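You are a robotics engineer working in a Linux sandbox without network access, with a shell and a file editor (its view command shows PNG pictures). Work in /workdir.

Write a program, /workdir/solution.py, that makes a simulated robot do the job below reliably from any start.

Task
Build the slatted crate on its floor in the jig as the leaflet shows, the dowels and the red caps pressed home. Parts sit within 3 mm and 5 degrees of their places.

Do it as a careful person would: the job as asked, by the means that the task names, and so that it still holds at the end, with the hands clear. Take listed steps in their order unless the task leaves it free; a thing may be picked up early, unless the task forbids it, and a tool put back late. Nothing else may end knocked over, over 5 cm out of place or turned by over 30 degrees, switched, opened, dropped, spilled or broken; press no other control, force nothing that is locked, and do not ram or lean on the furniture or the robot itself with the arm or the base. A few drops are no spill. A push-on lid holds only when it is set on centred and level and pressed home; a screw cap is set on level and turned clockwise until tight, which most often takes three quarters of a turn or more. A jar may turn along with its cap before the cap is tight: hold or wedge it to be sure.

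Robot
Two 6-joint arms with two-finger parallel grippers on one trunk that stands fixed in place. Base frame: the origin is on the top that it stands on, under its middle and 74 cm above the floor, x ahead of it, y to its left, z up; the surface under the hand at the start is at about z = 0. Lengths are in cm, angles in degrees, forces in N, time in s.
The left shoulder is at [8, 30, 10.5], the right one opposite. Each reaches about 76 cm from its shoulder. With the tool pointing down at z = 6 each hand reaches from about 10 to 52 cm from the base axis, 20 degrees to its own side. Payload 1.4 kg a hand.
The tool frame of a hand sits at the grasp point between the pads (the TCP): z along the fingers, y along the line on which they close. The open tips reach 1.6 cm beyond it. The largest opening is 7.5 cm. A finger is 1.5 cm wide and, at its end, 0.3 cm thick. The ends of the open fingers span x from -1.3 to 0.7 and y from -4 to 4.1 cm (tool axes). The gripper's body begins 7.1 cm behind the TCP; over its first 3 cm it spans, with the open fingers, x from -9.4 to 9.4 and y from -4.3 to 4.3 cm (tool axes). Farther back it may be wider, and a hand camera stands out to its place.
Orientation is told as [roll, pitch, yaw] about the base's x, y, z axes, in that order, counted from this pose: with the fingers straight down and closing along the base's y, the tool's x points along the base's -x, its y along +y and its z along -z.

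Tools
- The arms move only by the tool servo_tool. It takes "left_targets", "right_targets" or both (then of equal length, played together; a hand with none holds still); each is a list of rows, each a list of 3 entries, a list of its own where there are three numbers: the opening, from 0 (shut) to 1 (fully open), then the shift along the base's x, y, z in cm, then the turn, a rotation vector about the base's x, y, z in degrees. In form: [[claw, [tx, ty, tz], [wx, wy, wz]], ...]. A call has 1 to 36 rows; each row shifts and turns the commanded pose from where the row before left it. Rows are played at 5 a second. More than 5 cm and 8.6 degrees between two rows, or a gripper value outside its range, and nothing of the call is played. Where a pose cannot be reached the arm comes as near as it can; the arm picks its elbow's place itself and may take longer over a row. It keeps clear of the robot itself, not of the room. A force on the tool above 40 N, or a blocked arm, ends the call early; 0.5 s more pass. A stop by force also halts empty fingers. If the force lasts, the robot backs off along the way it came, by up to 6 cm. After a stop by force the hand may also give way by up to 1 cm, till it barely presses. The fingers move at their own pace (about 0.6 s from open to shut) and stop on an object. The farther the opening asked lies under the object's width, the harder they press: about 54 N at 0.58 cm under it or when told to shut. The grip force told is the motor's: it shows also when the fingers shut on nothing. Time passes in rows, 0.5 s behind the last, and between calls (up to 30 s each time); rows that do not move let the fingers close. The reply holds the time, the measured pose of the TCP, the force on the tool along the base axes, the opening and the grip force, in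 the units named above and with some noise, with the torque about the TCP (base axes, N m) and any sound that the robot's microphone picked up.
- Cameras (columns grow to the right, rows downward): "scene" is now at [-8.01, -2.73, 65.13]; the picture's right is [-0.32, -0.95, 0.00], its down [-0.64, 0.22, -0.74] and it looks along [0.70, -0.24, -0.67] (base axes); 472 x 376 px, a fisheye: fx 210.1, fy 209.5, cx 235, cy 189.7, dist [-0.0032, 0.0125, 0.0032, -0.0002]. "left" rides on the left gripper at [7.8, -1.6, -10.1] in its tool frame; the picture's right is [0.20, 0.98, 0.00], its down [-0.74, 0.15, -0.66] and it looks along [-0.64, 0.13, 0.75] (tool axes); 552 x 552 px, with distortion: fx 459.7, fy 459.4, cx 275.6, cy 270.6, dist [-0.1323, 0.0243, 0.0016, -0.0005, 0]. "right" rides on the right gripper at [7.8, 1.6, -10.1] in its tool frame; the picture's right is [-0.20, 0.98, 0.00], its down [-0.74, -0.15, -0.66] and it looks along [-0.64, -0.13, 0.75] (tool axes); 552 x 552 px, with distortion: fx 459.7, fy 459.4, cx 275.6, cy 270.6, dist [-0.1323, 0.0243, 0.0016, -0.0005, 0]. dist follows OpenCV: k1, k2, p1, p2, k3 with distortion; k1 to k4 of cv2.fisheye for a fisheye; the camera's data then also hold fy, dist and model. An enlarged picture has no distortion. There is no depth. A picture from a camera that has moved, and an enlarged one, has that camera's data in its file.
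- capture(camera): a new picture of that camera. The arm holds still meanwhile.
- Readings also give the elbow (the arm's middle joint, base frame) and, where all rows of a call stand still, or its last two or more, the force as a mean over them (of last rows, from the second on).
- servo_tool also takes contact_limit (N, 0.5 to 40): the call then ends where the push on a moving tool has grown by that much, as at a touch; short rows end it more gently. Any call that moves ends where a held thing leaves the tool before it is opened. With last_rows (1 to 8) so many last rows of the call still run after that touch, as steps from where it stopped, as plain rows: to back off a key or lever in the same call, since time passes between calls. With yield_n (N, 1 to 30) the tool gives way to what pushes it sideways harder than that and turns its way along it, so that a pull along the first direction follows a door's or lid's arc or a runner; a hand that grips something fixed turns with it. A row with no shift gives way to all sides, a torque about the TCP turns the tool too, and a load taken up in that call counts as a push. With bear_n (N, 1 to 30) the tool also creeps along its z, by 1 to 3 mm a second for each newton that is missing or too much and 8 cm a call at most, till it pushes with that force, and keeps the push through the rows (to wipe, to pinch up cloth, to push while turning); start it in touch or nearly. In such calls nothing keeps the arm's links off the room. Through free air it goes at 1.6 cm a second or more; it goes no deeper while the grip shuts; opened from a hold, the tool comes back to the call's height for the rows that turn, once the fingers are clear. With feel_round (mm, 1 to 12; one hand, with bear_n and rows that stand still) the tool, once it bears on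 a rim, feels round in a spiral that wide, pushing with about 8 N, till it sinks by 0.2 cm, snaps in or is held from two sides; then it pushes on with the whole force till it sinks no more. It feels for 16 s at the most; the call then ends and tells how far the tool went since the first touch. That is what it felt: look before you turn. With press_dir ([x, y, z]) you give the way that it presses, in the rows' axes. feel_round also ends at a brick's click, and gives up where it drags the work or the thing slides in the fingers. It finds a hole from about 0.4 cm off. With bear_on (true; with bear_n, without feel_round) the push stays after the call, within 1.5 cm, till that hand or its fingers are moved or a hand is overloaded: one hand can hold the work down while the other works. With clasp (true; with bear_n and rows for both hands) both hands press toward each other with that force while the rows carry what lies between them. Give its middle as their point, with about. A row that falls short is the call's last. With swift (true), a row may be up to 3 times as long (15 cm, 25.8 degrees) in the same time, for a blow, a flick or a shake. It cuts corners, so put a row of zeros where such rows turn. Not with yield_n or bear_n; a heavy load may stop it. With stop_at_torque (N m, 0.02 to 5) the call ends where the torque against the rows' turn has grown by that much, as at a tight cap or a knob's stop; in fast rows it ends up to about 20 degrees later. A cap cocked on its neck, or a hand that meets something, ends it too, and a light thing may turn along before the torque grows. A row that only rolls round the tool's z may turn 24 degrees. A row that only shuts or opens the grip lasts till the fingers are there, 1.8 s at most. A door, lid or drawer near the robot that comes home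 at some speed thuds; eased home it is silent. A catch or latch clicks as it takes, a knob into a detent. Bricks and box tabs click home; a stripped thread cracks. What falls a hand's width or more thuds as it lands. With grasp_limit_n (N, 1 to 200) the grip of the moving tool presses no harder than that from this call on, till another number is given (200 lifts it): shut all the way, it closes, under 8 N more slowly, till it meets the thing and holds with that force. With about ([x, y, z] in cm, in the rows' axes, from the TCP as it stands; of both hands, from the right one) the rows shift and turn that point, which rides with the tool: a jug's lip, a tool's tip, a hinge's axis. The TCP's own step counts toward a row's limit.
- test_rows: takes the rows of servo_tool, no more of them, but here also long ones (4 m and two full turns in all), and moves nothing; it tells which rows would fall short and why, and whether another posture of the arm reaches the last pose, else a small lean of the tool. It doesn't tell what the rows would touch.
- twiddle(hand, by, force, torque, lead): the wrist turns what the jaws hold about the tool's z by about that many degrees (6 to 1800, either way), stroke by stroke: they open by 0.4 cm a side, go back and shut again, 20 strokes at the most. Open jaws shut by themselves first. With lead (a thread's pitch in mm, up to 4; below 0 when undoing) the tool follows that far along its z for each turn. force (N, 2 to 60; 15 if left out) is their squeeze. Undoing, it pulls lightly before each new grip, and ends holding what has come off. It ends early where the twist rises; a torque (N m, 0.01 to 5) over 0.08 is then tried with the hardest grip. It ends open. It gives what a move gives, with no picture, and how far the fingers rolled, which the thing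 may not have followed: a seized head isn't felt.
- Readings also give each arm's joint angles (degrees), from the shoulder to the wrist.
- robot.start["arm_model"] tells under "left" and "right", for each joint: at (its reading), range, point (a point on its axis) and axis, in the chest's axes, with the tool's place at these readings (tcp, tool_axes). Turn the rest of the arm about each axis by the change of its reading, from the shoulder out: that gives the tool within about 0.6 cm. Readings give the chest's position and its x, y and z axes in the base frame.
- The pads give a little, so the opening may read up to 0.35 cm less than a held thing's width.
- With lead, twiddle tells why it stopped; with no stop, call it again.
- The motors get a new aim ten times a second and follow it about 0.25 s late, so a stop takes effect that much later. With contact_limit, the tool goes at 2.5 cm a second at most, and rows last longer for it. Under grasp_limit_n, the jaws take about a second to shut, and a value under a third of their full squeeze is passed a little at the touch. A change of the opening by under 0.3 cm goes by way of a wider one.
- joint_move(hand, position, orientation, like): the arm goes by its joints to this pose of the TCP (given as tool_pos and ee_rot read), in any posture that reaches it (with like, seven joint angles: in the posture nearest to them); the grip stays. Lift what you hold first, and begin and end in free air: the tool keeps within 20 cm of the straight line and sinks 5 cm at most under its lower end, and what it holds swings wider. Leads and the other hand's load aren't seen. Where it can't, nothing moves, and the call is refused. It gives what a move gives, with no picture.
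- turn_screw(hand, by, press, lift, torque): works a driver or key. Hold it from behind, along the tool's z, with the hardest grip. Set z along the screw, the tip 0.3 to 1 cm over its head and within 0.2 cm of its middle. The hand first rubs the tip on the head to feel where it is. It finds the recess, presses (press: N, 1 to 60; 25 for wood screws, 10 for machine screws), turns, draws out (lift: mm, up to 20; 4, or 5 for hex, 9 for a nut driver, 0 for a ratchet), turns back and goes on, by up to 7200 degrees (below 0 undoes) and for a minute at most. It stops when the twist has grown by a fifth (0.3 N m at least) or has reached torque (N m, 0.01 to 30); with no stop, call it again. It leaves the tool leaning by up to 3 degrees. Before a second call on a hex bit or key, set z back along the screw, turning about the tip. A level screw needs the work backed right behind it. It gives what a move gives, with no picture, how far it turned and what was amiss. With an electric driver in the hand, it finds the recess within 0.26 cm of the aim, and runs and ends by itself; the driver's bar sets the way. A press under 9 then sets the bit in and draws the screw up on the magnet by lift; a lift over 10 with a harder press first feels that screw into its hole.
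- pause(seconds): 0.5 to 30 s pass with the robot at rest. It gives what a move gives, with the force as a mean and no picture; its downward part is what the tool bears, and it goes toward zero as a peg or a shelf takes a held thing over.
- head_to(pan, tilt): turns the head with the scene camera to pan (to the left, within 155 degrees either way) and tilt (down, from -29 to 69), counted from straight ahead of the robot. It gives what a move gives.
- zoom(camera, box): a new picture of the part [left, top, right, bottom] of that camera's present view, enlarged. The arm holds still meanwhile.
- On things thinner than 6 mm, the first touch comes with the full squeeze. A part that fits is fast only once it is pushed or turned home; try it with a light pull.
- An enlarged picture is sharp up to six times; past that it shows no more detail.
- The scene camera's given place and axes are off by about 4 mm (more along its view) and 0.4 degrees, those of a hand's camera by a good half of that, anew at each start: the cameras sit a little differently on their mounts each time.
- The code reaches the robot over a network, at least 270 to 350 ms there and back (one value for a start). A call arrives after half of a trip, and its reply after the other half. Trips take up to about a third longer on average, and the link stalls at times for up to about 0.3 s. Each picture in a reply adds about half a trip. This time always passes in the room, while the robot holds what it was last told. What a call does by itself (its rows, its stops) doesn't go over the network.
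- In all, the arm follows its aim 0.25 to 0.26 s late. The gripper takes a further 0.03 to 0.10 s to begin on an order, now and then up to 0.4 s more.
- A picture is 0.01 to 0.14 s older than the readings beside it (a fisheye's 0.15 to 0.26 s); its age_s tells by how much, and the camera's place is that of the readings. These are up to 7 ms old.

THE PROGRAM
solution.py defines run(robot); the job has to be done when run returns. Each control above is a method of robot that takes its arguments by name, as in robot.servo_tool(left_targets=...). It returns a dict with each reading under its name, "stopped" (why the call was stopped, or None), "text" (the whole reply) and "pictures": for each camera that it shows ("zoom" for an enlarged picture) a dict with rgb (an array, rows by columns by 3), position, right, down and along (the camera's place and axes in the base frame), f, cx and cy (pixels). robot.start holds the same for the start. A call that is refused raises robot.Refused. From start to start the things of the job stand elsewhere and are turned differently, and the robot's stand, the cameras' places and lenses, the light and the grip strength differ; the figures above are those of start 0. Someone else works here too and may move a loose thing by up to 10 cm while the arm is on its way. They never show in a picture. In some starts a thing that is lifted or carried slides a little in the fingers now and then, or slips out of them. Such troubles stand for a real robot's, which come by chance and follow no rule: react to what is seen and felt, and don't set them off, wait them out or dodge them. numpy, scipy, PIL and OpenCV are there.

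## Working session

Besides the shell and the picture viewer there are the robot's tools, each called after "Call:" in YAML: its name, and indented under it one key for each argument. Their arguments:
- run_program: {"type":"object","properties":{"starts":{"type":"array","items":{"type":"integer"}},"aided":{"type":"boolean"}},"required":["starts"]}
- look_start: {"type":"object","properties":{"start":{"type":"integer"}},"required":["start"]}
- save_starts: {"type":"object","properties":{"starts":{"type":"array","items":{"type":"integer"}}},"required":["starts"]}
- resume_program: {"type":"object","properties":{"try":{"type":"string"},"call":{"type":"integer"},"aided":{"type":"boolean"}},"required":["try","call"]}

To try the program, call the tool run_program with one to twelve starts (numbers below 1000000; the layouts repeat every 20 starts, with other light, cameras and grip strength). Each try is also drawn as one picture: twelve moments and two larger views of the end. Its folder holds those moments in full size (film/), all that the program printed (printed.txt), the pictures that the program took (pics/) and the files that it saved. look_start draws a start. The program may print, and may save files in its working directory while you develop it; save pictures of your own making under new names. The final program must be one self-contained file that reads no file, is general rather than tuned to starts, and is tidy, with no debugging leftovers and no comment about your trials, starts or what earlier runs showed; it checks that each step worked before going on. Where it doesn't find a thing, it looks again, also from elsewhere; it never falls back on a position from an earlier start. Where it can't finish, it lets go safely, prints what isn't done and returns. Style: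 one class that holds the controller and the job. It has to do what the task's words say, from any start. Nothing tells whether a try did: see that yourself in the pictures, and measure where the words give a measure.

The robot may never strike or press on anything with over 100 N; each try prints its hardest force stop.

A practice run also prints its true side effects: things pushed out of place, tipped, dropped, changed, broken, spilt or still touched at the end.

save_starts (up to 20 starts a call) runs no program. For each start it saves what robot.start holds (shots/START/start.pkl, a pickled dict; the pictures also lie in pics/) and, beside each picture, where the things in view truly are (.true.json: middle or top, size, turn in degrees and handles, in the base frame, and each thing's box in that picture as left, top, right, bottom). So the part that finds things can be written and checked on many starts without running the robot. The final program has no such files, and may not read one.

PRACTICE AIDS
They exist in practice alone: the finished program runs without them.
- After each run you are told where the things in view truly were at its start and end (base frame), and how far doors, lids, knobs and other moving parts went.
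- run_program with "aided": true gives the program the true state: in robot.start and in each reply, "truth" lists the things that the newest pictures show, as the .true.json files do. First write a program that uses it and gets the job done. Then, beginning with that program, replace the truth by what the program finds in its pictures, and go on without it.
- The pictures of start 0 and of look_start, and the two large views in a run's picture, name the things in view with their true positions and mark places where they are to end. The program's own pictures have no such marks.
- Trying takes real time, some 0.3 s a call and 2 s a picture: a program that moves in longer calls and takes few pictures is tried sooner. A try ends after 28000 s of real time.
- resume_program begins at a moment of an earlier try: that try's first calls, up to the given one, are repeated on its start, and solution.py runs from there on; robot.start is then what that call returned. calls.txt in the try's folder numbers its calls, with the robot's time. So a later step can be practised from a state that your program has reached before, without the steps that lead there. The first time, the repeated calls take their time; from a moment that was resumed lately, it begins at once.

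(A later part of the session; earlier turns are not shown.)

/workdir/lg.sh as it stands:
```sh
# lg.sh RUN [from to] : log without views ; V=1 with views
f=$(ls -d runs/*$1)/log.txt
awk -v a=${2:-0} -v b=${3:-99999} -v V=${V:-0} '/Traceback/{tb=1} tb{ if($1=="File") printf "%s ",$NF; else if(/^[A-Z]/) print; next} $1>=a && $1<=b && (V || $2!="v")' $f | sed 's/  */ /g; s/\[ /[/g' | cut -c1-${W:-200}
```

```bash
cd /workdir; cat src/n_handle.py src/l_move.py
```

```text
    # ------------------------------------------------------------ picking up and putting down
    # A goal has the poses that a part may end in, and the heights over them at which it is handled.

    def way_out(self, arm, T, moves, gap, balls):
        """The first of these moves (inward, up, tilt) that takes the tool clear from a pose; the pose it ends in."""
        inward = unit((FOOT[arm.hand] - T[:3, 3]) * [1, 1, 0])
        for margin, (back, up, tilt) in itertools.product((1.1, 0.3), moves):
            end = pose(turn(np.cross(EZ, inward) * tilt * DEG) @ T[:3, :3], T[:3, 3] + back * inward + up * EZ)
            if self.posture(arm, end, [gap], balls, margin) is not None and all(
                    self.posture(arm, U, [gap], balls, 0.15) is not None for U in straight(T, end, 1.2)[:-1]):
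                return end
        return None

    def plan_pick(self, arm, thing, hold, scene, limit):
        """The cheapest way, under a limit, for an arm to get this hold on a thing where it lies; or None."""
        shape, lying, options = thing.shape, self.where(thing), []
        for cost, T in grasps(shape, lying, hold, scene.skews):
            q = self.posture(arm, T, [], None)
            if q is not None:
                options.append((cost + strain(arm, q) / 2 + self.dislike(arm, q), T, q))
        width = width_in(shape, hold)
        racked = shape.name == "dowel" and not is_fallen(shape, lying)
        lifts = [(0, RACK_TOP + 0.8 - lying[2, 3], 0)] if racked else APPROACHES
        for cost, T, q in sorted(options, key=lambda entry: entry[0]):
            if cost >= limit or self.room(arm, q, width, scene.others) < 0.25:
                continue
            skew, roll = np.abs(T[:3, 1] @ lying[:3, :3])[::2] * bool(shape.reach)
            for gap in [7.0] if skew > 0.1 else [3.6] if 0.07 < roll < 0.5 else max(width, 2.4) + np.array([2, 1.2]):
                if self.room(arm, q, gap, scene.all) >= 0.25:
                    above = self.way_out(arm, T, APPROACHES, gap, scene.all)
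                    lift = None if above is None else self.way_out(arm, T, lifts, width, scene.others)
                    if lift is not None and self.allows(arm, q, gap):
                        return Record(cost=cost, arm=arm, thing=thing, gap=gap, above=above, lift=lift, grasp=T)
        return None

    def dislike(self, arm, q):
        """The cost of a posture that is like those in which the arm has had a setback."""
        return sum(2.0 for other in arm.shunned if size(q - other) < 14 * DEG)

    def plan_place(self, arm, shape, hold, goal, balls, margin=1.0):
        """The goal's best pose for an arm with this hold to work at, with its cost; or None."""
        options, width = [], width_in(shape, hold)
        for T in goal.poses:
            postures = [joints_for(arm, shifted(T, rise * EZ) @ hold) for rise in goal.rises]
            if all(q is not None and joint_room(arm, q) > 3 * DEG * margin for q in postures):
                cost = max(strain(arm, q) + self.dislike(arm, q) for q in postures)
                options.append((cost + (T[2, 1] / (2.7 * DEG)) ** 2, T, postures))
        for cost, T, postures in sorted(options, key=lambda entry: entry[0]):
            if all(self.room(arm, q, width + extra, balls) > 0.3 * margin for q in postures for extra in (0, 1)):
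                return cost, T
        return None

    def plan_fetch(self, things, goal=None, skews=(0,)):
        """The cheapest pick of one of these things; with a goal, one whose hold also serves there."""
        best, least = None, np.inf
        for thing in things:
            scene = Record(all=self.obstacles(), others=self.obstacles(thing), skews=skews)
            for (cost, hold), arm in itertools.product(holds(thing.shape, self.where(thing)), self.arms.values()):
                if size(self.where(thing)[:3, 3] - FOOT[arm.hand]) > 76 or cost >= least:
                    continue
                place = self.plan_place(arm, thing.shape, hold, goal, scene.others) if goal else (0.0,)
                if place is not None and cost + place[0] < least:
                    pick = self.plan_pick(arm, thing, hold, scene, least - cost - place[0])
                    if pick is not None:
                        pick.cost += cost + place[0]
                        best, least = pick, pick.cost
        return best

    def loosen_lying(self, thing, shift, angle):
        """Admits that a thing may have leant over where it is stuck in, or slid on what it lies on."""
        R = self.where(thing)[:3, :3]
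        propped = np.abs(R[2]).max() < math.cos(2 * DEG)
        if thing.parent is not None:
            self.loosen(thing, (shift / 5, shift / 5, 0), (angle, angle, 0))
        else:
            self.loosen(thing, shift * (EX + EY + propped * EZ), angle * (EZ + propped * (EX + EY)), axes=R.T)

    def check_lying(self, arm, thing, planned, *others):
        """Sees that a thing is still about where a pick was planned; returns the change of its pose."""
        view = self.hand_view(arm)
        self.study(view, thing, *others)
        self.loosen_lying(thing, 0.15, DEG)
        seen = self.sight(view, thing, 0.35)
        if not seen:
            self.loosen_lying(thing, 0.6, 3 * DEG)
            seen = self.sight(view, thing, 0.4) or self.sight(self.scene_view(planned[:3, 3], 15), thing, 0.4)
        if not seen and not thing.fitted:
            thing.missed = LOST
            raise RuntimeError(f"the {thing.shape.label} isn't where it was")
        if size((self.where(thing) - planned)[:3, 3]) > 1.0 or size((self.where(thing) - planned)[:3, 0]) > 0.1:
            raise RuntimeError(f"the {thing.shape.label} has moved")
        return self.where(thing) @ inverse(planned)

    def pick(self, plan, lift=True):
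        """Looks at the thing on the way down, grips it, lifts it, and sees how it lies in the fingers."""
        arm, thing = plan.arm, plan.thing
        planned = self.where(thing)
        self.attempt = arm, joints_for(arm, plan.grasp)
        self.make_way(arm, [joints_for(arm, T) for T in (plan.above, plan.grasp, plan.lift)])
        self.travel(arm, joints_for(arm, plan.above), plan.gap)
        change = self.check_lying(arm, thing, planned)
        self.glide(arm, change @ straight(plan.grasp, plan.above, 0.5)[5])
        change = self.check_lying(arm, thing, planned, *self.things)
        self.glide(arm, change @ plan.grasp)
        self.settle(arm, EZ, carry(change @ plan.grasp, EZ), 0.07 if thing.parent else 0.12)
        self.grip(arm, thing)
        if lift:
            self.glide(arm, change @ plan.lift, 0.8)
            self.check_load(arm)
        return arm

    def grip(self, arm, thing):
        """Shuts the fingers on a thing, which centres it between the pads and squares it to them."""
        shape = thing.shape
        arm.width = width_in(shape, inverse(self.where(thing)) @ self.where(arm))
        self.set_fingers(arm, 0.0)
        if abs(arm.gap + 0.12 - arm.width) > 0.3:
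            self.set_fingers(arm, 0.0)
        if abs(arm.gap + 0.12 - arm.width) > 0.3:
            thing.missed = LOST
            raise RuntimeError(f"the fingers didn't close on the {shape.label}")
        tool = self.where(arm)
        T = inverse(tool) @ self.where(thing)
        across = unit(EY - T[:3, 2] * T[1, 2])
        if shape.reach or abs(T[1, 2]) > 0.7:
            across = max((*T[:3, 1:3].T, *-T[:3, 1:3].T), key=lambda axis: axis[1])
        axis = np.cross(across, EY)
        pivot = EZ + across * ((carry(T, middle_of(shape)) - EZ) @ across)
        R = turn(unit(axis) * math.asin(size(axis)))
        self.attach(thing, arm, tool @ pose(R, pivot * [1, 0, 1] - R @ pivot) @ T, 0.03, 0.7 * DEG)
        arm.load, thing.missed = thing, 0
        self.loosen_load(arm, 0.12, 1.5 * DEG)

    def loosen_load(self, arm, shift, angle):
        """A held thing can slide along the pads and turn about the line between them."""
        self.loosen(arm.load, (shift, 0.003, shift), (angle / 15, angle, angle / 15),
                    axes=arm.load.T[:3, :3].T, pivot=carry(inverse(arm.load.T), 0.7 * EZ))

    def check_load(self, arm):
        """Makes sure that the hand still has its load and finds its pose in the fingers; returns the picture."""
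        thing = arm.load
        if arm.gap < arm.width - 0.5:
            raise RuntimeError(f"the {thing.shape.label} slipped out of the fingers")
        view = self.hand_view(arm)
        for shift, angle in ((0.03, 0.4), (0.4, 4), (1.2, 12)):
            self.loosen_load(arm, shift, angle * DEG)
            if self.sight(view, thing, 0.3) is not False:
                return view
        raise RuntimeError(f"the {thing.shape.label} lies askew in the fingers")

    def release(self, arm, parent, T, shift, angle):
        """Opens the fingers a little; the thing is then expected at the pose T."""
        thing, arm.load = arm.load, None
        self.attach(thing, parent, T, shift, angle)
        self.set_fingers(arm, arm.width + 1.0)

    def withdraw(self, arm):
        """Opens the fingers as far as there is room and takes the hand straight out from the work."""
        balls, q, T = self.obstacles(), self.true_joints(arm), self.where(arm)
        gap = max((arm.opening, 3.8, 4.6), key=lambda gap: round(self.room(arm, q, gap, balls), 1) + gap / 100)
        if gap > arm.opening + 0.3:
            self.set_fingers(arm, gap)
        out = self.way_out(arm, T, APPROACHES, arm.opening, balls)
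        if out is None:
            out = tool_pose(arm, q + DETOURS[0])
        self.make_way(arm, [joints_for(arm, out)])
        self.glide(arm, out, 1.2, learn=0)

    def fetch(self, kind, goal):
        """Gets a part of this kind in hand, held so that it can go to the goal, by way of the table if need be."""
        for _ in range(5):
            arm = next((arm for arm in self.arms.values() if arm.load), None)
            if arm is None:
                parts = self.loose(kind)
                parts = [part for part in parts if self.is_in_the_way(part)] or parts
                plan = self.plan_fetch(parts, goal) or self.plan_fetch(parts)
                plan = plan or self.plan_fetch(parts, skews=(-32, -20, 20, 32))
                if plan is None:
                    raise RuntimeError(f"no {SHAPES[kind].label} can be reached")
                arm = self.pick(plan)
            wanted = arm.load.shape.name == kind
            if wanted and self.plan_place(arm, arm.load.shape, inverse(arm.load.T), goal, self.obstacles(), 0.4):
                return arm
            self.set_down(arm, goal if wanted else None)
        raise RuntimeError(f"no hold on the {SHAPES[kind].label} serves")

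    def bare_spots(self, shape):
        """Places and headings on the bare table at which a part can lie with room round it."""
        balls, half = self.obstacles(), np.ptp(shape.hull, axis=0).max() / 2 - 1.2
        taken = KDTree(np.r_[balls[balls[:, 2] < 8, :2], self.unsafe[:, :2]])
        line, spots, found = np.outer(np.linspace(-half, half, 9), EX), lattice((9, -66, 0), (54, 66, 0), 3.0), []
        spots = spots[np.minimum(*(size(spots - foot) for foot in FOOT.values())) > 19]
        for yaw in np.arange(0, 180, 22.5 if half > 1 else 180) * DEG:
            room = taken.query((spots[:, None] + carry(hinge(2, yaw), line))[..., :2])[0].min(1)
            found += [(max(0.0, 5.5 - r), hinge(2, yaw, p)) for p, r in zip(spots, room) if r > 3.4]
        return found

    def plan_set_down(self, arm, goal):
        """A pose in which to let go of the load, and the one it will lie in, fit to be picked for the goal."""
        thing, shape, balls = arm.load, arm.load.shape, self.obstacles()
        taker = self.nearest_arms(goal.poses[0][:3, 3])[0] if goal else arm
        held, best, tried = thing.T, None, 0
        tipped = letting_go(shape, inverse(held))

        def rank(entry):
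            mine, theirs = (entry[1][:3, 3] - FOOT[one.hand] for one in (arm, taker))
            radial = abs(unit(theirs) @ entry[1][:3, 0])
            return 3 * entry[0] + abs(size(theirs) - 34) + abs(size(mine) - 36) / 2 - 6 * radial

        for _, spot in sorted(self.bare_spots(shape), key=rank):
            poses = [T @ tipped for T in alike(SHAPES["cap" if shape.name == "cap" else "long"], spot)]
            place = self.plan_place(arm, shape, inverse(held), Record(poses=poses, rises=(4.5, 0.3)), balls)
            if place is None:
                continue
            middle = carry(place[1], middle_of(shape)) * [1, 1, 0]
            lying = place[1] if is_fallen(shape, tipped) else upright(place[1], middle - shape.hull[:, 2].min() * EZ)
            thing.parent, thing.T, arm.load = None, lying, None
            try:
                plan = goal and self.plan_fetch([thing], goal)
            finally:
                thing.parent, thing.T, arm.load = arm, held, thing
            cost, tried = plan.cost if plan else 99, tried + 1
            best = (cost, place[1], lying) if best is None or cost < best[0] else best
            if goal is None or best[0] < 2 + tried / 3 or tried > 30:
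                break
        if best is None:
            raise RuntimeError(f"there is no room to put the {shape.label} down")
        return best[1:]

    def set_down(self, arm, goal=None):
        """Lays the load on the table. One that is held sideways is tipped so that it falls upright."""
        thing = arm.load
        spot, lying = self.plan_set_down(arm, goal)
        self.attempt = arm, joints_for(arm, spot @ inverse(thing.T))
        self.make_way(arm, self.attempt[1:])
        self.travel(arm, joints_for(arm, shifted(spot, 4.5 * EZ) @ inverse(thing.T)))
        self.study(self.check_load(arm), thing)
        self.glide(arm, shifted(spot, 0.08 * EZ) @ inverse(thing.T), 0.8, learn=0)
        self.release(arm, None, lying, 0.01, 0.002)
        self.loosen_lying(thing, 0.3, 2 * DEG)
        T = self.where(arm)
        if abs(T[2, 1]) > 0.4 or spot[2, 2] < 0.99:
            self.glide(arm, shifted(T, -(arm.width + 2) * T[:3, 2]), 0.5, learn=0)
            self.loosen_lying(thing, 1.0, 8 * DEG)
        self.withdraw(arm)
        self.study(self.hand_view(arm))

    # ------------------------------------------------------------ moving the arms

    def ask(self, control, **arguments):
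        try:
            reply = getattr(self.robot, control)(**arguments)
        except self.robot.Refused as refusal:
            raise RuntimeError(f"{control} was refused: {refusal}") from None
        if "left_tool_pos" in reply:
            self.reading = reply
        self.snapped |= "snap" in reply["text"]
        return reply

    def read_arm(self, arm):
        q = joints_for(arm.told, self.told_pose(arm.hand))
        self.note_joints(arm, np.delete(self.reading[arm.hand + "_joint angles"], 2) * DEG if q is None else q)
        arm.gap = self.reading[arm.hand + "_finger_gap"]

    def play(self, arm, commands):
        """Sends commanded poses as rows. A call that is cut short is a setback."""
        commands = [T for A, B in zip([arm.command] + commands, commands) for T in straight(A, B, 4.9, 8.4 * DEG)]
        for first in range(0, len(commands), 36):
            poses = [arm.command] + commands[first:first + 36]
            rows = [servo_row(arm.opening, A, B) for A, B in zip(poses, poses[1:])]
            reply = self.ask("servo_tool", **{arm.hand + "_targets": rows})
            self.read_arm(arm)
            arm.command = poses[-1]
            if reply["stopped"] or "approached as far" in reply["text"]:
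                arm.command = self.told_pose(arm.hand)
                raise RuntimeError(f"the {arm.hand} arm stopped ({reply['stopped'] or 'out of reach'})")

    def allows(self, arm, q, gap):
        """Whether the robot lets the arm take a posture; near its own body it is asked."""
        links = link_poses(arm, q)
        solid = np.r_[placed(gripper(arm.hand, gap).solid, links[6]), arm_solid(links)[3:]]
        if min(clearance(solid, stand_balls()), clearance(solid[:-3], own_balls(links)[:-3])) > 4.5:
            return True
        row = servo_row(gap, arm.command, shifted(tool_pose(arm.told, q - arm.offset), -0.3 * EZ))
        return "no clear posture" not in self.ask("test_rows", **{arm.hand + "_targets": [row]})["text"]

    def set_fingers(self, arm, opening):
        arm.opening = min(opening, FULL_GAP)
        self.play(arm, [arm.command] * 2)

    def follow(self, arm, path, learn=0.3):
        """Goes through true joint angles, one set a row, and learns this share of what the tool misses at the end.

        A moving joint is led by its play and friction. One that rests is held in the middle of both.
        """
        last, sense, commands = self.true_joints(arm), np.zeros(6), []
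        for q in path:
            going = np.abs(q - last) > LEAST_STEP
            sense, last = np.where(going, np.sign(q - last), sense), np.where(going, q, last)
            aim = within_stops(arm.told, q - self.error_map(arm, q, sense) @ self.state[arm.at], 0.7 * DEG)
            commands.append(tool_pose(arm.told, aim + FRICTION_LAG * sense))
        self.play(arm, commands + 2 * commands[-1:])
        self.moves.append((arm.hand, len(path), learn, self.n, sense, aim, aim + FRICTION_LAG * sense, arm.q))  #DEV
        links = link_poses(arm.told, arm.q)
        H = np.linalg.inv(twist_map(inverse(links[6])) @ joint_twists(arm, links))[sense != 0] * COMMAND_SPREAD
        miss = H.T @ np.linalg.solve(H @ H.T + (0.03 * DEG) ** 2 * np.eye(len(H)), (arm.q - aim)[sense != 0])
        arm.command = arm.command @ small(learn * COMMAND_SPREAD * miss / max(1, size(miss) / 4))

    def glide(self, arm, T, pace=1.0, learn=0.3):
        """Moves the tool straight to a pose, by about this many cm a row, easing in at the end."""
        poses = straight(self.where(arm), T, pace, 3 * pace * DEG)
        if len(poses) > 1 and pace > 0.5:
            poses[-1:] = straight(poses[-2], T, pace / 2.5)
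        path = [joints_for(arm, U) for U in poses]
        if any(q is None or joint_room(arm, q) < -2.5 * DEG for q in path):
            raise RuntimeError(f"the {arm.hand} arm can't get there")
        self.follow(arm, [eased(arm, q) for q in path], learn)

    def nudge(self, arm, point, target, learn=0.4):
        """Takes a point of the tool frame to a target close by. The soft wrist rests; the stiff joints do it."""
        q = self.true_joints(arm)
        rows = int(size(target - carry(self.where(arm), point)) / 0.3) + 1
        self.follow(arm, np.linspace(q, reaching(arm, q, point, target), rows + 1)[1:], learn)

    def settle(self, arm, point, target, tolerance=0.045):
        for _ in range(5):
            if size((target - carry(self.where(arm), point)) * [1, 1, 0.4]) < tolerance:
                break
            self.nudge(arm, point, target)

    def travel(self, arm, goal, opening=None):
        """Goes to joint angles by a path that is clear of everything, if need be after parking the other arm."""
        opening = arm.opening if opening is None else opening
        self.make_way(arm, [goal])
        for margin, guesses in ((2.0, 15), (1.4, 30), (1.3, 60), (0.7, 100)):
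            if guesses > 30 and goal is not PARKED:
                self.park(self.arms[OTHER[arm.hand]])
            stations = self.route(arm, goal, arm.gap if arm.load else max(arm.gap, opening), margin, guesses)
            if stations is not None:
                return self.go_along(arm, stations, opening)
        raise RuntimeError(f"there is no clear path for the {arm.hand} arm")

    def go_along(self, arm, stations, opening):
        """Goes from one set of joint angles to the next, slowly at the bends."""
        path = np.concatenate([*np.linspace(stations[:-1], stations[1:], 30, endpoint=False, axis=1), stations[-1:]])
        poses = np.array([tool_pose(arm, q) for q in path])
        steps = np.array([as_step(inverse(A) @ B) for A, B in zip(poses, poses[1:])])
        rows = np.maximum(size(steps[:, :3]) / 3.8, size(steps[:, 3:]) / (6.5 * DEG)) * (1.25 if arm.load else 1)
        passed = np.r_[0, np.cumsum(rows)]
        from_bend = np.abs(passed[1:, None] - rows[:, None] / 2 - passed[::30]).min(1)
        clock = np.r_[0, np.cumsum(rows / np.clip(np.sqrt(from_bend / 2), 0.12, 1))]
        ticks = np.linspace(0, clock[-1], int(clock[-1]) + 2)[1:]
        arm.opening = opening
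        self.follow(arm, np.array([np.interp(ticks, clock, angles) for angles in path.T]).T)

    def park(self, arm):
        if not self.is_parked(arm):
            self.travel(arm, PARKED)

    def is_parked(self, arm):
        return size(self.true_joints(arm) - PARKED) < 8 * DEG

    def make_way(self, arm, postures):
        """Parks the other arm if it would be close to this one in any of these postures."""
        other = self.arms[OTHER[arm.hand]]
        balls = arm_balls(other, link_poses(other, self.true_joints(other)))
        for q in postures:
            links = link_poses(arm, q)
            solid = [arm_solid(links), placed(gripper(arm.hand, FULL_GAP).solid, links[6])]
            solid += [placed(arm.load.shape.solid, links[6] @ arm.load.T)] if arm.load else []
            if clearance(np.concatenate(solid), balls) < 3:
                self.park(other)
                break

    # ------------------------------------------------------------ room to move

    def obstacles(self, *without):
        """Balls on everything that stands on the table, but for these things and what the hands hold."""
        standing = [thing for thing in self.things
                    if not any(thing is other for other in (*without, *(arm.load for arm in self.arms.values())))]
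        parts = [carry_balls(self.where(thing), thing.shape.balls) for thing in standing]
        return np.concatenate(parts + [self.furniture, self.clutter])

    def room(self, arm, q, gap, balls, load=None):
        """The least clearance of an arm and its load; parts far from the fingertips count as bigger."""
        links = link_poses(arm, q)
        tool, body, own = links[6], gripper(arm.hand, round(gap, 1)), own_balls(links)
        offset = balls[:, :3] - carry(tool, (0, 0, -7))
        distance = np.sqrt(np.einsum("ij,ij->i", offset, offset)) - balls[:, 3]
        solid = placed(np.r_[body.solid[:6], grown(body.solid[6:], 0.3)], tool)
        gaps = [carry(tool, body.tips)[:, 2].min() + 0.2, carry(tool, body.bulges)[:, 2].min() - 0.4,
                clearance(solid, np.r_[own, balls[distance < 15]]),
                clearance(arm_solid(links)[2:], balls[(balls[:, 2] > 7.5) & (distance < 45)]) - 0.6]
        if load is not None:
            gaps += [carry(tool @ load.T, load.shape.hull)[:, 2].min() + 0.5,
                     clearance(placed(load.shape.solid, tool @ load.T), np.r_[own, balls[distance < 26]])]
        return min(gaps)

    def posture(self, arm, T, gaps, balls, margin=0.3, load=None):
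        """The joint angles for a tool pose, if it is in reach and clear with the fingers at each of these gaps."""
        q = joints_for(arm, T)
        if q is None or joint_room(arm, q) < 2.5 * DEG or any(self.room(arm, q, g, balls, load) < margin for g in gaps):
            return None
        return q

    def route(self, arm, goal, gap, margin, guesses):
        """Joint angles to pass through on the shortest clear way; near its ends less room will do."""
        other = self.arms[OTHER[arm.hand]]
        balls = arm_balls(other, link_poses(other, self.true_joints(other))) + [0, 0, 0, 1]
        balls, start = np.r_[self.obstacles(), balls], self.true_joints(arm)
        ends = [(q, self.room(arm, q, gap, balls, arm.load) - 0.2) for q in (start, goal)]

        def spare_room(q):
            wanted = min([margin] + [room + 0.07 * size((q - end) * JOINT_REACH) for end, room in ends])
            return self.room(arm, q, gap, balls, arm.load) - wanted

        def clear(a, b):
            length, gone = size((b - a) * JOINT_REACH), 0.0
            while gone < length:
                spare = spare_room(a + (b - a) * gone / length)
                if spare < 0:
                    return False
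                gone += 0.7 + 0.7 * min(spare, 3)
            return True

        mix = self.chance.uniform(-0.2, 1.2, (guesses, 1)).clip(0, 1)
        guessed = start + mix * (goal - start) + self.chance.normal((0, -12, -10, 5, 0, 0), 14, (guesses, 6)) * DEG
        between = within_stops(arm, np.r_[start + DETOURS, goal + DETOURS, guessed], 3 * DEG)
        nodes = np.array([start, goal] + [q for q in between if spare_room(q) > 0])
        lengths, checked = size((nodes[:, None] - nodes) * JOINT_REACH) + 8, set()
        while True:
            distance, onward = dijkstra(lengths, indices=1, return_predecessors=True)
            if np.isinf(distance[0]):
                return None
            way = [0]
            while way[-1] != 1:
                way.append(onward[way[-1]])
            for a, b in zip(way, way[1:]):
                if (a, b) not in checked and not clear(nodes[a], nodes[b]):
                    lengths[a, b] = lengths[b, a] = 0
                    break
                checked.add((a, b))
            else:
                return nodes[way]
```

```bash
cd /workdir; cat src/p_job.py src/o_mend.py
```

```text
    # ------------------------------------------------------------ fitting the parts
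    # A place takes one kind of part at its sockets. The part meets the work at the level `mouth` and ends at `level`.

    def on_floor(self, point):
        return carry(self.floor.T, point)

    def mouth(self, socket):
        """Where the next part meets the work at a socket: at the top of its dowel, if it has one."""
        if socket in self.dowels:
            return carry(self.where(self.dowels[socket]), DOWEL_LENGTH * EZ)
        return self.on_floor(SOCKETS[socket])

    def seat(self, place, part=None):
        """The pose in which a part ends in a place; of those that are alike, the one nearest to how it is turned."""
        shape, T = SHAPES[place.kind], self.where(part)
        points = self.on_floor(SOCKETS[place.sockets] + place.level * EZ)
        if shape.reach:
            return bar_pose(shape, *points, math.copysign(1, (points[0] - points[1]) @ T[:3, 0]))
        return upright(T, points[0])

    def off_seat(self, place, part):
        """How far each corner of a part is from where it is to end."""
        return carry(self.where(part) - self.seat(place, part), part.shape.hull)

    def sockets_by_end(self, place, part):
        along = carry(inverse(self.where(part)), self.on_floor(SOCKETS[place.sockets]))[:, 0]
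        return dict(zip(np.copysign(1, along), place.sockets))

    def assign(self, place, part):
        place.part, part.place, part.fitted = part, place, True
        if place.kind == "dowel":
            self.dowels[place.sockets[0]] = part
        else:
            part.sockets = self.sockets_by_end(place, part)

    def disturb(self, sockets, lean):
        """After a touch the floor may have shifted, and the dowels, these most, lean otherwise with all on them."""
        self.loosen(self.floor, (0.03, 0.03, 0), (0, 0, 0.15 * DEG))
        for socket, dowel in self.dowels.items():
            if dowel.parent is self.floor:
                self.loosen(dowel, 0, (EX + EY) * (lean if socket in sockets else lean / 2))
        for part in self.things:
            if part.sockets and part.parent is self.floor:
                self.loosen(part, (0.3, 0.3, 0), (0, 0, 2 * DEG))
            for end, socket in part.sockets.items():
                self.tie(part, end * part.shape.reach * EX, self.dowels[socket])

    def watch(self, arm):
        """Sees the load and the work under it with every camera that is in place."""
        if arm.load.sockets:
            self.disturb(arm.load.sockets.values(), 0.8 * DEG)
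        self.study(self.check_load(arm), arm.load)
        if not self.is_parked(self.arms[OTHER[arm.hand]]):
            self.study(self.hand_view(self.arms[OTHER[arm.hand]]))
        self.study(self.scene_view((2 * self.where(arm.load)[:3, 3] + self.on_floor(5 * EZ)) / 3, 15))

    def bring(self, arm, goal, points):
        """Carries the load over a pose of its goal, which it returns, and posts the other hand to watch these points."""
        hold = inverse(arm.load.T)
        T = self.plan_place(arm, arm.load.shape, hold, goal, self.obstacles(), 0.4)[1]
        postures = [joints_for(arm, shifted(T, rise * EZ) @ hold) for rise in goal.rises]
        self.attempt = arm, postures[0]
        self.study(self.scene_view(self.on_floor(6 * EZ), 16))
        self.make_way(arm, postures)
        self.travel(arm, postures[0])
        around = (points[:, None] + lattice((-1.2, -1.2, -2.5), (1.2, 1.2, 2.5), 2.5)).reshape(-1, 3)
        self.post(self.arms[OTHER[arm.hand]], around, (24, 30, 37, 46), (12, 22, 34), heading(points.mean(0) + 9 * EX))
        self.loosen_load(arm, 0.1, DEG)
        self.watch(arm)
        return T

    def line_up(self, arm, wanted, point):
        """Steers and watches in turn until the load has the pose wanted(), with most care for one point of it."""
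        load, slant = arm.load, (0.9 if arm.load.shape.reach > 8 else 1.3) * DEG
        for attempt in range(6):
            step = as_step(inverse(self.where(load)) @ wanted())
            if size(step[:3]) > 0.6 or size(step[3:]) > slant:
                self.glide(arm, wanted() @ inverse(load.T), 0.5)
            self.settle(arm, carry(load.T, point), carry(wanted(), point))
            self.say("  settled", (carry(self.where(load), point) - carry(wanted(), point)) * 10)  #DEV
            self.watch(arm)
            miss = carry(self.where(load), point) - carry(wanted(), point)
            tilt = turn_vector((inverse(self.where(load)) @ wanted())[:3, :3])
            self.say("  line_up", miss * 10, tilt / DEG)  #DEV
            if max(size(miss * [1, 1, 0.4]) / 0.15, size(tilt) / (1.3 * slant)) < 1 + attempt / 6:
                self.settle(arm, carry(load.T, point), carry(wanted(), point), 0.055)
                return
        raise RuntimeError(f"the {load.shape.label} won't line up")

    def feed(self, arm, point, target):
        """Feeds a point of the load down to a target just below; True if nothing held it back."""
        grasped, aim = carry(arm.load.T, point), target
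        for _ in range(3):
            self.nudge(arm, grasped, aim, 0)
            behind = (carry(self.where(arm), grasped) - target)[2]
            self.say("  feed", (carry(self.where(arm), grasped) - target) * 10, self.reading[arm.hand + "_wrist_force"])  #DEV
            if behind < 0.15 or self.reading[arm.hand + "_wrist_force"][2] > 9:
                break
            aim = aim - min(behind, 0.2) * EZ
        return behind < 0.22

    def insert(self, arm, socket, point, posed):
        """Gets a point of the load past the mouth at a socket; posed(p) is the load's pose with that point at p."""
        load = arm.load
        for aside in ASIDES:
            self.line_up(arm, lambda: posed(self.mouth(socket) + aside + HOVER * EZ), point)
            free = self.feed(arm, point, self.mouth(socket) + aside - BITE * EZ)
            self.disturb([socket], 0.5 * DEG)
            self.loosen_load(arm, 0.04, 1.5 * DEG)
            if load.sockets or not free:
                self.watch(arm)
            else:
                self.study(self.check_load(arm), load)
            if free and self.has_entered(load, point, socket):
                return
            here = carry(self.where(load), point)
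            self.nudge(arm, carry(load.T, point), np.r_[here[:2], self.mouth(socket)[2] + HOVER + 0.1], 0)
            self.disturb([socket], DEG)
            self.loosen_load(arm, 0.1, 2 * DEG)
            self.watch(arm)
        raise RuntimeError(f"the {load.shape.label} won't go in")

    def has_entered(self, part, point, socket):
        miss = carry(self.where(part), point) - self.mouth(socket)
        self.say("  entered", socket, miss * 10)  #DEV
        return miss[2] < -0.21 and size(miss[:2]) < 0.6

    def thread(self, arm, place, roll):
        """Gets the tops of two dowels into the holes of the held bar, one end after the other."""
        bar, sockets = arm.load, self.sockets_by_end(place, arm.load)

        def hole(end):
            return np.array([end * bar.shape.reach, 0, -SLAT_THICK / 2])

        def tilted(end, p, rise):
            return bar_pose(bar.shape, p, self.mouth(sockets[-end]) + rise * EZ, end, roll)

        def ease(end):
            q = joints_for(arm, tilted(end, self.mouth(sockets[end]) + HOVER * EZ, RAISED) @ inverse(bar.T))
            return -9 if q is None else min(joint_room(arm, q), 6 * DEG) - carry(bar.T, hole(end))[0] * 1e-4

        first = max(sockets, key=ease)
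        for end, rise in ((first, RAISED), (-first, -BITE - 0.1)):
            self.insert(arm, sockets[end], hole(end), lambda p: tilted(end, p, rise))
            bar.sockets[end] = sockets[end]
        if not self.has_entered(bar, hole(first), sockets[first]):
            raise RuntimeError(f"the {bar.shape.label} came off its first dowel")

    def deliver(self, place):
        """Fetches a part and gets it started in its place; returns the arm that holds it.

        The holes' play lets a bar be started a little rolled, where the wrist is near its stop.
        """
        shape, depth = SHAPES[place.kind], place.mouth - place.level
        rolls = [hinge(0, roll * DEG) for roll in ((0, -2.5, 2.5, -4.5, 4.5, -6.5, 6.5) if shape.reach else (0,))]
        poses = [T @ roll for T in alike(shape, self.seat(place)) for roll in rolls]
        goal = Record(poses=poses, rises=(depth + 1.2, max(depth - 2, 0.15)))
        arm = self.fetch(place.kind, goal)
        T = self.bring(arm, goal, self.on_floor(SOCKETS[place.sockets] + place.mouth * EZ))
        if shape.reach:
            self.thread(arm, place, math.asin(T[2, 1]))
        else:
            self.insert(arm, place.sockets[0], ORIGIN, lambda p: upright(self.where(arm.load), p))
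        self.assign(place, arm.load)
        return arm

    def let_down(self, arm):
        """Sets two dowels upright by the bar on them, and lowers it as far as there is room for the hand."""
        bar, balls = arm.load, self.obstacles()
        rise = max(min(self.off_seat(bar.place, bar)[:, 2].mean(), bar.place.mouth - bar.place.level - 1), 0.1)
        seated = self.seat(bar.place, bar) @ inverse(bar.T)
        self.glide(arm, shifted(seated, rise * EZ), 0.3, learn=0)
        while rise > 0.5 and self.posture(arm, shifted(seated, (rise - 0.5) * EZ), (2.4, 3.4), balls, 0.4) is not None:
            rise -= 0.5
        self.glide(arm, shifted(seated, rise * EZ), 0.6, learn=0)
        self.say("  let down", round(rise, 1), (self.where(arm) - shifted(seated, rise * EZ))[:3, 3] * 10, self.reading[arm.hand + "_wrist_force"])  #DEV

    def press(self, arm):
        """Slides the load down, then pushes harder and harder, each joint giving its share, until it snaps in."""
        way = self.off_seat(arm.load.place, arm.load)[:, 2].mean() - SNAP_TRAVEL - 0.05
        if way > 0.15:
            self.glide(arm, shifted(self.where(arm), -way * EZ), 0.25, learn=0)
        start, links = arm.q, link_poses(arm.told, arm.q)
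        lever = levers(arm, links, links[6][:3, 3])
        sinking = joints_for(arm.told, shifted(links[6], -0.1 * EZ)) - start
        rest, lag = start, FRICTION_LAG * np.clip(sinking / (0.1 * DEG), -1, 1)
        for force in (12, 17, 21, 25, 29, 33, 37):
            self.play(arm, [tool_pose(arm.told, rest + lag + force * lever / STIFFNESS)])
            sunk = links[6][2, 3] - tool_pose(arm.told, arm.q)[2, 3]
            rest = start + sinking * sunk / 0.1
            self.say("  press", force, self.snapped, round(way, 2), (tool_pose(arm.told, arm.q) - links[6])[:3, 3] * 10, self.reading[arm.hand + "_wrist_force"])  #DEV
            if self.snapped or sunk > 1.2:
                break
        self.play(arm, [tool_pose(arm.told, rest)])

    def set_upright(self, arm):
        """Swings a dowel about its foot, by itself or by its cap, until it stands upright."""
        part = arm.load
        self.disturb(part.place.sockets, DEG * len(part.sockets))
        self.loosen_load(arm, 0.15, 2 * DEG)
        self.watch(arm)
        foot = self.on_floor(SOCKETS[part.place.sockets[0]] - DOWEL_DEPTH * EZ)
        grasped = carry(part.T, carry(inverse(part.T), EZ) * EZ)
        stem = carry(self.where(arm), grasped) - foot
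        self.say("  upright", stem[:2] * 10)  #DEV
        if size(stem[:2]) > 0.1:
            swing = pose(turn(np.cross(unit(stem), EZ)), foot)
            self.glide(arm, swing @ shifted(self.where(arm), -foot), 0.3, learn=0)
        self.settle(arm, grasped, foot + size(stem) * EZ, 0.07)

    def leave(self, arm):
        """Lets go of a fitted part, which is then expected in its seat, and takes the hand away."""
        part, place = arm.load, arm.load.place
        rise = 0 if self.snapped or part.shape.reach else SNAP_TRAVEL / 2
        parent, T = self.floor, self.seat(place, part)
        if place.kind == "cap":
            parent = self.dowels[place.sockets[0]]
            T = self.where(parent) @ pose(p=(DOWEL_LENGTH - CAP_DEPTH) * EZ)
        self.release(arm, parent, shifted(T, rise * EZ), (0.03, 0.03, 0.02 + rise), 0.002)
        self.withdraw(arm)
        self.disturb(place.sockets, 1.3 * DEG)

    def drive_home(self, arm, regripped=False):
        """Takes the fitted load to its seat and lets go; a first hold that is too slanted is no good for pressing."""
        if arm.load.shape.reach:
            self.let_down(arm)
        else:
            if regripped or abs(math.asin(-self.where(arm)[2, 0]) - PRESS_PITCH) < 13 * DEG:
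                self.press(arm)
            self.set_upright(arm)
        self.leave(arm)

    def regrip(self, part):
        plan = self.plan_fetch([part])
        if plan is None:
            raise RuntimeError(f"the {part.shape.label} can't be reached in its place")
        return self.pick(plan, lift=False)

    def is_home(self, place):
        """Whether a part that was let go is still there, and was heard to snap in or is seen down in its seat."""
        part = place.part
        views = [self.study(self.scene_view(self.on_floor(6 * EZ), 16), part)]
        views += [self.study(self.hand_view(arm), part) for arm in self.arms.values() if not self.is_parked(arm)]
        for doubt in (0, 0.3, 1.5) if part.shape.reach else (0,):
            self.loosen(part, doubt * EZ, doubt * EY / 30)
            seen = [self.sight(view, part, 0.3) for view in views]
            if False not in seen:
                break
        self.say("  home", doubt, [fit and round(fit.support, 2) for fit in seen], self.off_seat(place, part).min(0) * 10, self.off_seat(place, part).max(0) * 10)  #DEV
        if False in seen and not any(seen) and not self.snapped:
            part.missed = LOST
            raise RuntimeError(f"the {part.shape.label} isn't in its place")
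        if not self.snapped and self.off_seat(place, part)[:, 2].max() > (0.35 if part.shape.reach else 0.2):
            return False
        level = np.array([0.002, 0.002, 1]) if part.shape.reach else 1
        self.pin(part, self.floor, inverse(self.floor.T) @ self.seat(place, part), (9, 9, 0.02), level)
        return True

    def fit(self, place):
        """Fits a part in its place, or goes on from where a setback left that."""
        self.find_lost(place)
        if place.part is None:
            self.drive_home(self.deliver(place))
        if not self.is_home(place):
            self.drive_home(self.regrip(place.part), regripped=True)
            if not self.is_home(place):
                raise RuntimeError(f"the {place.part.shape.label} won't go home")

    def square_up(self):
        """Sees from two sides that the crate stands upright, and draws it so by its caps if it leans."""
        caps = [part for part in self.things if part.shape.name == "cap"]
        tops = self.on_floor(SOCKETS + DOWEL_TOP * EZ)
        for tolerance in (0.15, 0.16, 0.18, 0.2, 0.22, 0.25):
            for arm in self.nearest_arms(tops.mean(0)):
                if self.post(arm, np.r_[tops, self.on_floor(SOCKETS)], (28, 35, 44), (30, 45, 60), 0.0):
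                    self.study(self.hand_view(arm))
            self.study(self.scene_view(self.on_floor(6 * EZ), 16))
            leans = [size(self.off_seat(cap.place, cap).mean(0)[:2]) for cap in caps]
            self.say("  square", *(self.off_seat(cap.place, cap).mean(0) * 10 for cap in caps))  #DEV
            if max(leans) < tolerance:
                return
            arm = self.regrip(caps[np.argmax(leans)])
            self.set_upright(arm)
            self.leave(arm)
        raise RuntimeError("the crate leans")

    # ------------------------------------------------------------ the job

    def persist(self, step, *arguments):
        """Takes a step. After a setback it frees the hands and tries again, shunning the posture that it was in."""
        for arm in self.arms.values():
            arm.shunned = []
        for attempt in range(TRIES):
            try:
                if attempt:
                    self.free_hands()
                return step(*arguments)
            except (RuntimeError, ValueError) as setback:
                self.setback(setback)  #DEV
                print(f"Setback: {setback}.")
                if self.attempt:
                    self.attempt[0].shunned.append(self.attempt[1])
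                self.attempt = None
                if attempt == TRIES - 1:
                    raise

    def assemble(self):
        """Follows the leaflet. The dowels farthest from the arm by the rack come first."""
        for dowel in self.loose("dowel")[:1]:
            foot = FOOT[self.nearest_arms(self.where(dowel)[:3, 3])[0].hand]
            self.todo.sort(key=lambda place: (place.kind == "dowel") * -size(self.seat(place)[:3, 3] - foot))
        while self.todo:
            self.snapped = False
            self.persist(self.fit, self.todo[0])
            self.todo.pop(0)
        self.persist(self.square_up)

    def stand_back(self):
        """Puts down what a hand still holds, and parks both arms."""
        self.free_hands()
        for arm in self.arms.values():
            if arm.load:
                self.set_down(arm)
        for arm in self.arms.values():
            self.park(arm)

    def build(self):
        try:
            self.survey()
            self.assemble()
            print("The crate is built.")
        except (RuntimeError, ValueError) as setback:
            left = [SHAPES[place.kind].label for place in self.todo] or ["setting the crate upright"]
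            print(f"Stopped because {setback}. Not done: {', '.join(left)}.")
        try:
            self.persist(self.stand_back)
        except (RuntimeError, ValueError) as setback:
            print(f"Not done: taking the hands clear, because {setback}.")


def run(robot):
    CrateBuilder(robot).build()
    # ------------------------------------------------------------ mending what went wrong

    def free_hands(self):
        """Takes both hands clear of the work. A part that is started in its place stays there; another stays held."""
        for arm in self.arms.values():
            thing = arm.load
            if thing and thing.fitted:
                self.leave(arm)
            elif thing and arm.gap < arm.width - 0.5:
                print(f"A {thing.shape.label} slipped from the {arm.hand} hand.")
                self.attach(thing, None, self.where(thing), 0, 0)
                arm.load, thing.missed, thing.sockets = None, LOST, {}
            elif thing:
                self.raise_load(arm)
                continue
            if arm.opening == 0:
                self.set_fingers(arm, arm.gap + 1.0)
            if self.room(arm, self.true_joints(arm), arm.gap, self.obstacles()) < 0.9:
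                self.withdraw(arm)

    def raise_load(self, arm):
        """Lifts the load straight up until it is clear of everything."""
        balls, path = self.obstacles(), [self.true_joints(arm)]
        while self.room(arm, path[-1], arm.gap, balls, arm.load) < 0.7 and len(path) < 20:
            q = joints_for(arm, shifted(self.where(arm), 0.4 * len(path) * EZ))
            if q is None:
                break
            path.append(eased(arm, q))
        self.follow(arm, path, learn=0)
        sockets, arm.load.sockets = arm.load.sockets, {}
        self.disturb(sockets.values(), 1.5 * DEG)

    def find_lost(self, place):
        """Looks once for each part that isn't where it was, and again for one that this place can't do without."""
        for thing in [thing for thing in self.things if thing.missed >= LOST]:
            self.lost.append(Record(kind=thing.shape.name, last=self.where(thing), searches=0))
            self.forget(thing)
            self.dowels = {socket: dowel for socket, dowel in self.dowels.items() if dowel is not thing}
            if thing.fitted:
                thing.place.part = None
        for lost in self.lost:
            if not lost.searches or lost.kind == place.kind and not (place.part or self.loose(place.kind)):
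                lost.searches += 1
                if self.locate(lost.kind, lost.last, 12 + 6 * min(lost.searches, 4)):
                    self.lost = [other for other in self.lost if other is not lost]
        for part in self.loose(place.kind):
            off = np.abs(self.off_seat(place, part)).max(0)
            if not (place.part or part.parent) and (off < (0.8, 0.8, place.mouth - place.level - 0.3)).all():
                self.attach(part, self.floor, self.where(part), 0.1, DEG)
                self.assign(place, part)

    def is_in_the_way(self, part):
        """Whether a loose part reaches over the crate's floor."""
        points = carry(inverse(self.floor.T) @ self.where(part), part.shape.balls[:, :3])
        return (np.abs(points[:, :2]) < (8.5, 12.5)).all(1).any()

    def locate(self, kind, last, spread):
        """Finds a part again near its last known pose, however it lies now, by pictures from several sides."""
        centre, clutter = last[:3, 3] * [1, 1, 0], self.clutter
        covered = KDTree(np.r_[self.unsafe[:, :2], clutter[:, :2]])
        self.clutter = np.r_[clutter, balls_at(centre + lattice((-20, -20, 3), (20, 20, 3), 4), 2.8)]
        try:
            for arm in self.arms.values():
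                self.park(arm)
            views = [self.study(self.scene_view(centre, spread + 8))]
            guesses = self.guess_poses(kind, centre, spread, views, covered)
            for attempt in range(6):
                aim = guesses[attempt // 2 % len(guesses)][0][:3, 3] if guesses and attempt % 3 != 1 else centre
                arms = [arm for arm in self.nearest_arms(aim) if not arm.load]
                arm = arms[attempt // 3 % len(arms)]
                self.park(self.arms[OTHER[arm.hand]])
                area = aim * [1, 1, 0] + lattice((-10, -10, 2), (10, 10, 2), 5)
                if self.post(arm, area, (26, 33, 42), (40, 55, 70), heading(aim - views[-1].T[:3, 3]) + attempt / 3):
                    views.append(self.study(self.hand_view(arm)))
                    guesses = self.guess_poses(kind, centre, spread, views, covered)
                    if self.enter_best(kind, sum(guesses, [last]), views):
                        return True
            return False
        finally:
            self.clutter = clutter

    def guess_poses(self, kind, centre, spread, views, covered):
        """Sets of poses in which a part would explain holes, or patches of its colour, that nothing known explains."""
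        shape, solids, chart = SHAPES[kind], self.solids(0.2), new_chart()
        for view in views:
            add_to_chart(chart, view, [solids])
        flat = [[T] for name, T in chart_bars(chart) + chart_caps(chart)
                if name == kind and size(T[:3, 3] - centre) < spread and covered.query(T[:2, 3])[0] > 0.7]
        low = centre + (-spread - 8, -spread - 8, 0.5)
        points = low + 0.5 * np.stack(np.mgrid[:4 * spread + 32, :4 * spread + 32, :28], -1)
        from_furniture = KDTree(self.furniture[:, :2]).query(points[:, :, 0, :2])[0][..., None]
        in_reach = points[..., 2] < np.maximum(4.2, 22 - 1.5 * from_furniture)
        votes = np.full(in_reach.shape, -2.0 * len(views))
        votes[in_reach] = sum(colour_votes(view, shape.colour, points[in_reach], solids, covered) for view in views)
        votes -= points[..., 2] / 30
        return flat[:2] + [poses_along(shape, low + 0.5 * middle, axis) for middle, axis in likely_axes(votes, shape)]

    def enter_best(self, kind, guesses, views):
        """Enters a part at the guess whose outline fits best in the newest hand picture and the scene's."""
        shape, trials = SHAPES[kind], []
        for T in guesses:
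            kept = self.state.copy(), self.covariance.copy(), [frame.T for frame in self.frames]
            thing = self.new_thing(kind, T, 0.4, (9 * DEG, 2.5 * DEG, 2.5 * DEG) if shape.reach else 4 * DEG)
            fits = [self.sight(view, thing, 0.4) for view in (views[-1], views[0])]
            if fits[0] and fits[1] is not False and (fits[1] or len(views) > 2):
                trials.append((sum((fit.hits - 0.45).sum() for fit in fits if fit), thing.T))
            self.forget(thing)
            self.state, self.covariance = kept[:2]
            for frame, before in zip(self.frames, kept[2]):
                frame.T = before
        for worth, T in sorted(trials, key=lambda trial: -trial[0]):
            gap = clearance(self.solids(0.0), carry_balls(T, shape.balls))
            self.say("  located", kind, worth, T[:3, 3], T[:3, 0], T[:3, 2], gap)  #DEV
            if worth > 3 and (-1.05 < gap < 1.0 or kind == "dowel" and gap < 0 and abs(T[2, 2]) > 0.99):
                thing = self.new_thing(kind, tidied(shape, T), 0.15, DEG)
                self.sight(views[-1], thing)
                self.sight(views[0], thing)
                return True
        return False
```

```bash
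cd /workdir; sh lg.sh 021_start301 1161 1230 | grep -v "would fall"; sh lg.sh 021_start301 800 830; ls runs/021_start301; ls runs/021_start301/film
```

```text
1166 ! ['every row is in reach']
1166 slow plan_fetch 27
1166 pick right cap [11.7 20.7 0. ] cost 4.5 gap 4.4 at [0.6 -0.3 2.1] pitch/roll [40. -0.] q [75. 49. 62. 59. 50. -73.]
1182 insert right
1186 settled [-0.2 0.3 0.5]
1189 line_up [-0.9 0.2 1. ] [0.3 0.6 -0. ]
1194 feed [0.6 0.4 -0.2] [-2.4, -3.3, -1.9]
1195 entered 3 [-0.5 -0. -4.6]
1198 upright [0.1 0.2]
1205 home 0 [np.float64(0.69), np.float64(0.82)] [0.1 0.1 3.3] [0.2 0.1 3.5]
1205 pick right cap [29.2 -0.1 12.7] cost 0.3 gap 4.4 at [-0.1 0.1 2.1] pitch/roll [10.3 -0.2] q [50. 25. 69. 80. 97. 50.]
1212 press 12 False -0.12 [-0.1 -0.5 -0.9] [-2.9, -4.0, 6.4]
1213 ! ['heard: snap']
1213 press 17 True -0.12 [0.3 -1.1 -2.5] [1.4, 1.7, 15.7]
1216 upright [-0.4 0.3]
1221 home 0 [None, np.float64(0.39)] [-0.5 0.1 -0.3] [-0.3 0.1 -0.1]
1221 square_up [] === t 1864.0 real 3021
1227 square [0.6 0.3 -0.1] [-0.5 0.1 -0.3] [0.6 0.3 0.4] [0.2 0.2 -0.1]
800 feed [3.2 -0.3 1.4] [1.9, 0.0, 16.0]
801 entered 0 [5.4 -0.7 -1.3]
808 settled [0. 0.2 0. ]
811 line_up [0. -0.4 0.2] [0.1 -0.2 0.2]
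812 feed [-1. 0.6 -0.6] [-4.1, 1.7, -2.4]
813 entered 0 [-0.3 0.8 -5.8]
813 insert left
814 settled [-0.1 0.3 -0.4]
817 line_up [-0.3 0.3 -0.7] [0. -0.4 0.1]
818 feed [-0.3 -0.1 -0.6] [-2.0, 2.2, -0.8]
821 entered 2 [-0.6 -0.2 -4.9]
821 entered 0 [-1.4 -0.5 -15.9]
823 let down 0.2 [0.3 -0.1 0.9] [4.5, -1.2, 0.2]
829 home 0 [np.float64(0.56), np.float64(0.59), np.float64(0.59)] [-0.1 -0.5 -0.4] [-0.1 -0.4 -0.3]
829 fit [('handle', [1, 3], 8.0)] === t 1388.3 real 2017
829 pick right handle [58.5 -31.2 0.8] cost 1.6 gap 4.4 at [-0.4 0. 1.3] pitch/roll [25. 0.] q [-3. 47. 64. 46. 83. -15.]
calls.txt
film
film.png
log.pkl
log.txt
moves.pkl
pics
printed.txt
solution.py
state1022.pkl
state1068.pkl
state1096.pkl
state1128.pkl
state1221.pkl
state140.pkl
state209.pkl
state264.pkl
state308.pkl
state352.pkl
state407.pkl
state448.pkl
state492.pkl
state540.pkl
state579.pkl
state622.pkl
state674.pkl
state722.pkl
state769.pkl
state77.pkl
state780.pkl
state781.pkl
state829.pkl
state882.pkl
state920.pkl
state981.pkl
views.pkl
00_0s.png
01_41s.png
02_98s.png
03_180s.png
04_291s.png
05_455s.png
06_664s.png
07_826s.png
08_1017s.png
09_1320s.png
10_1623s.png
11_1902s.png
```

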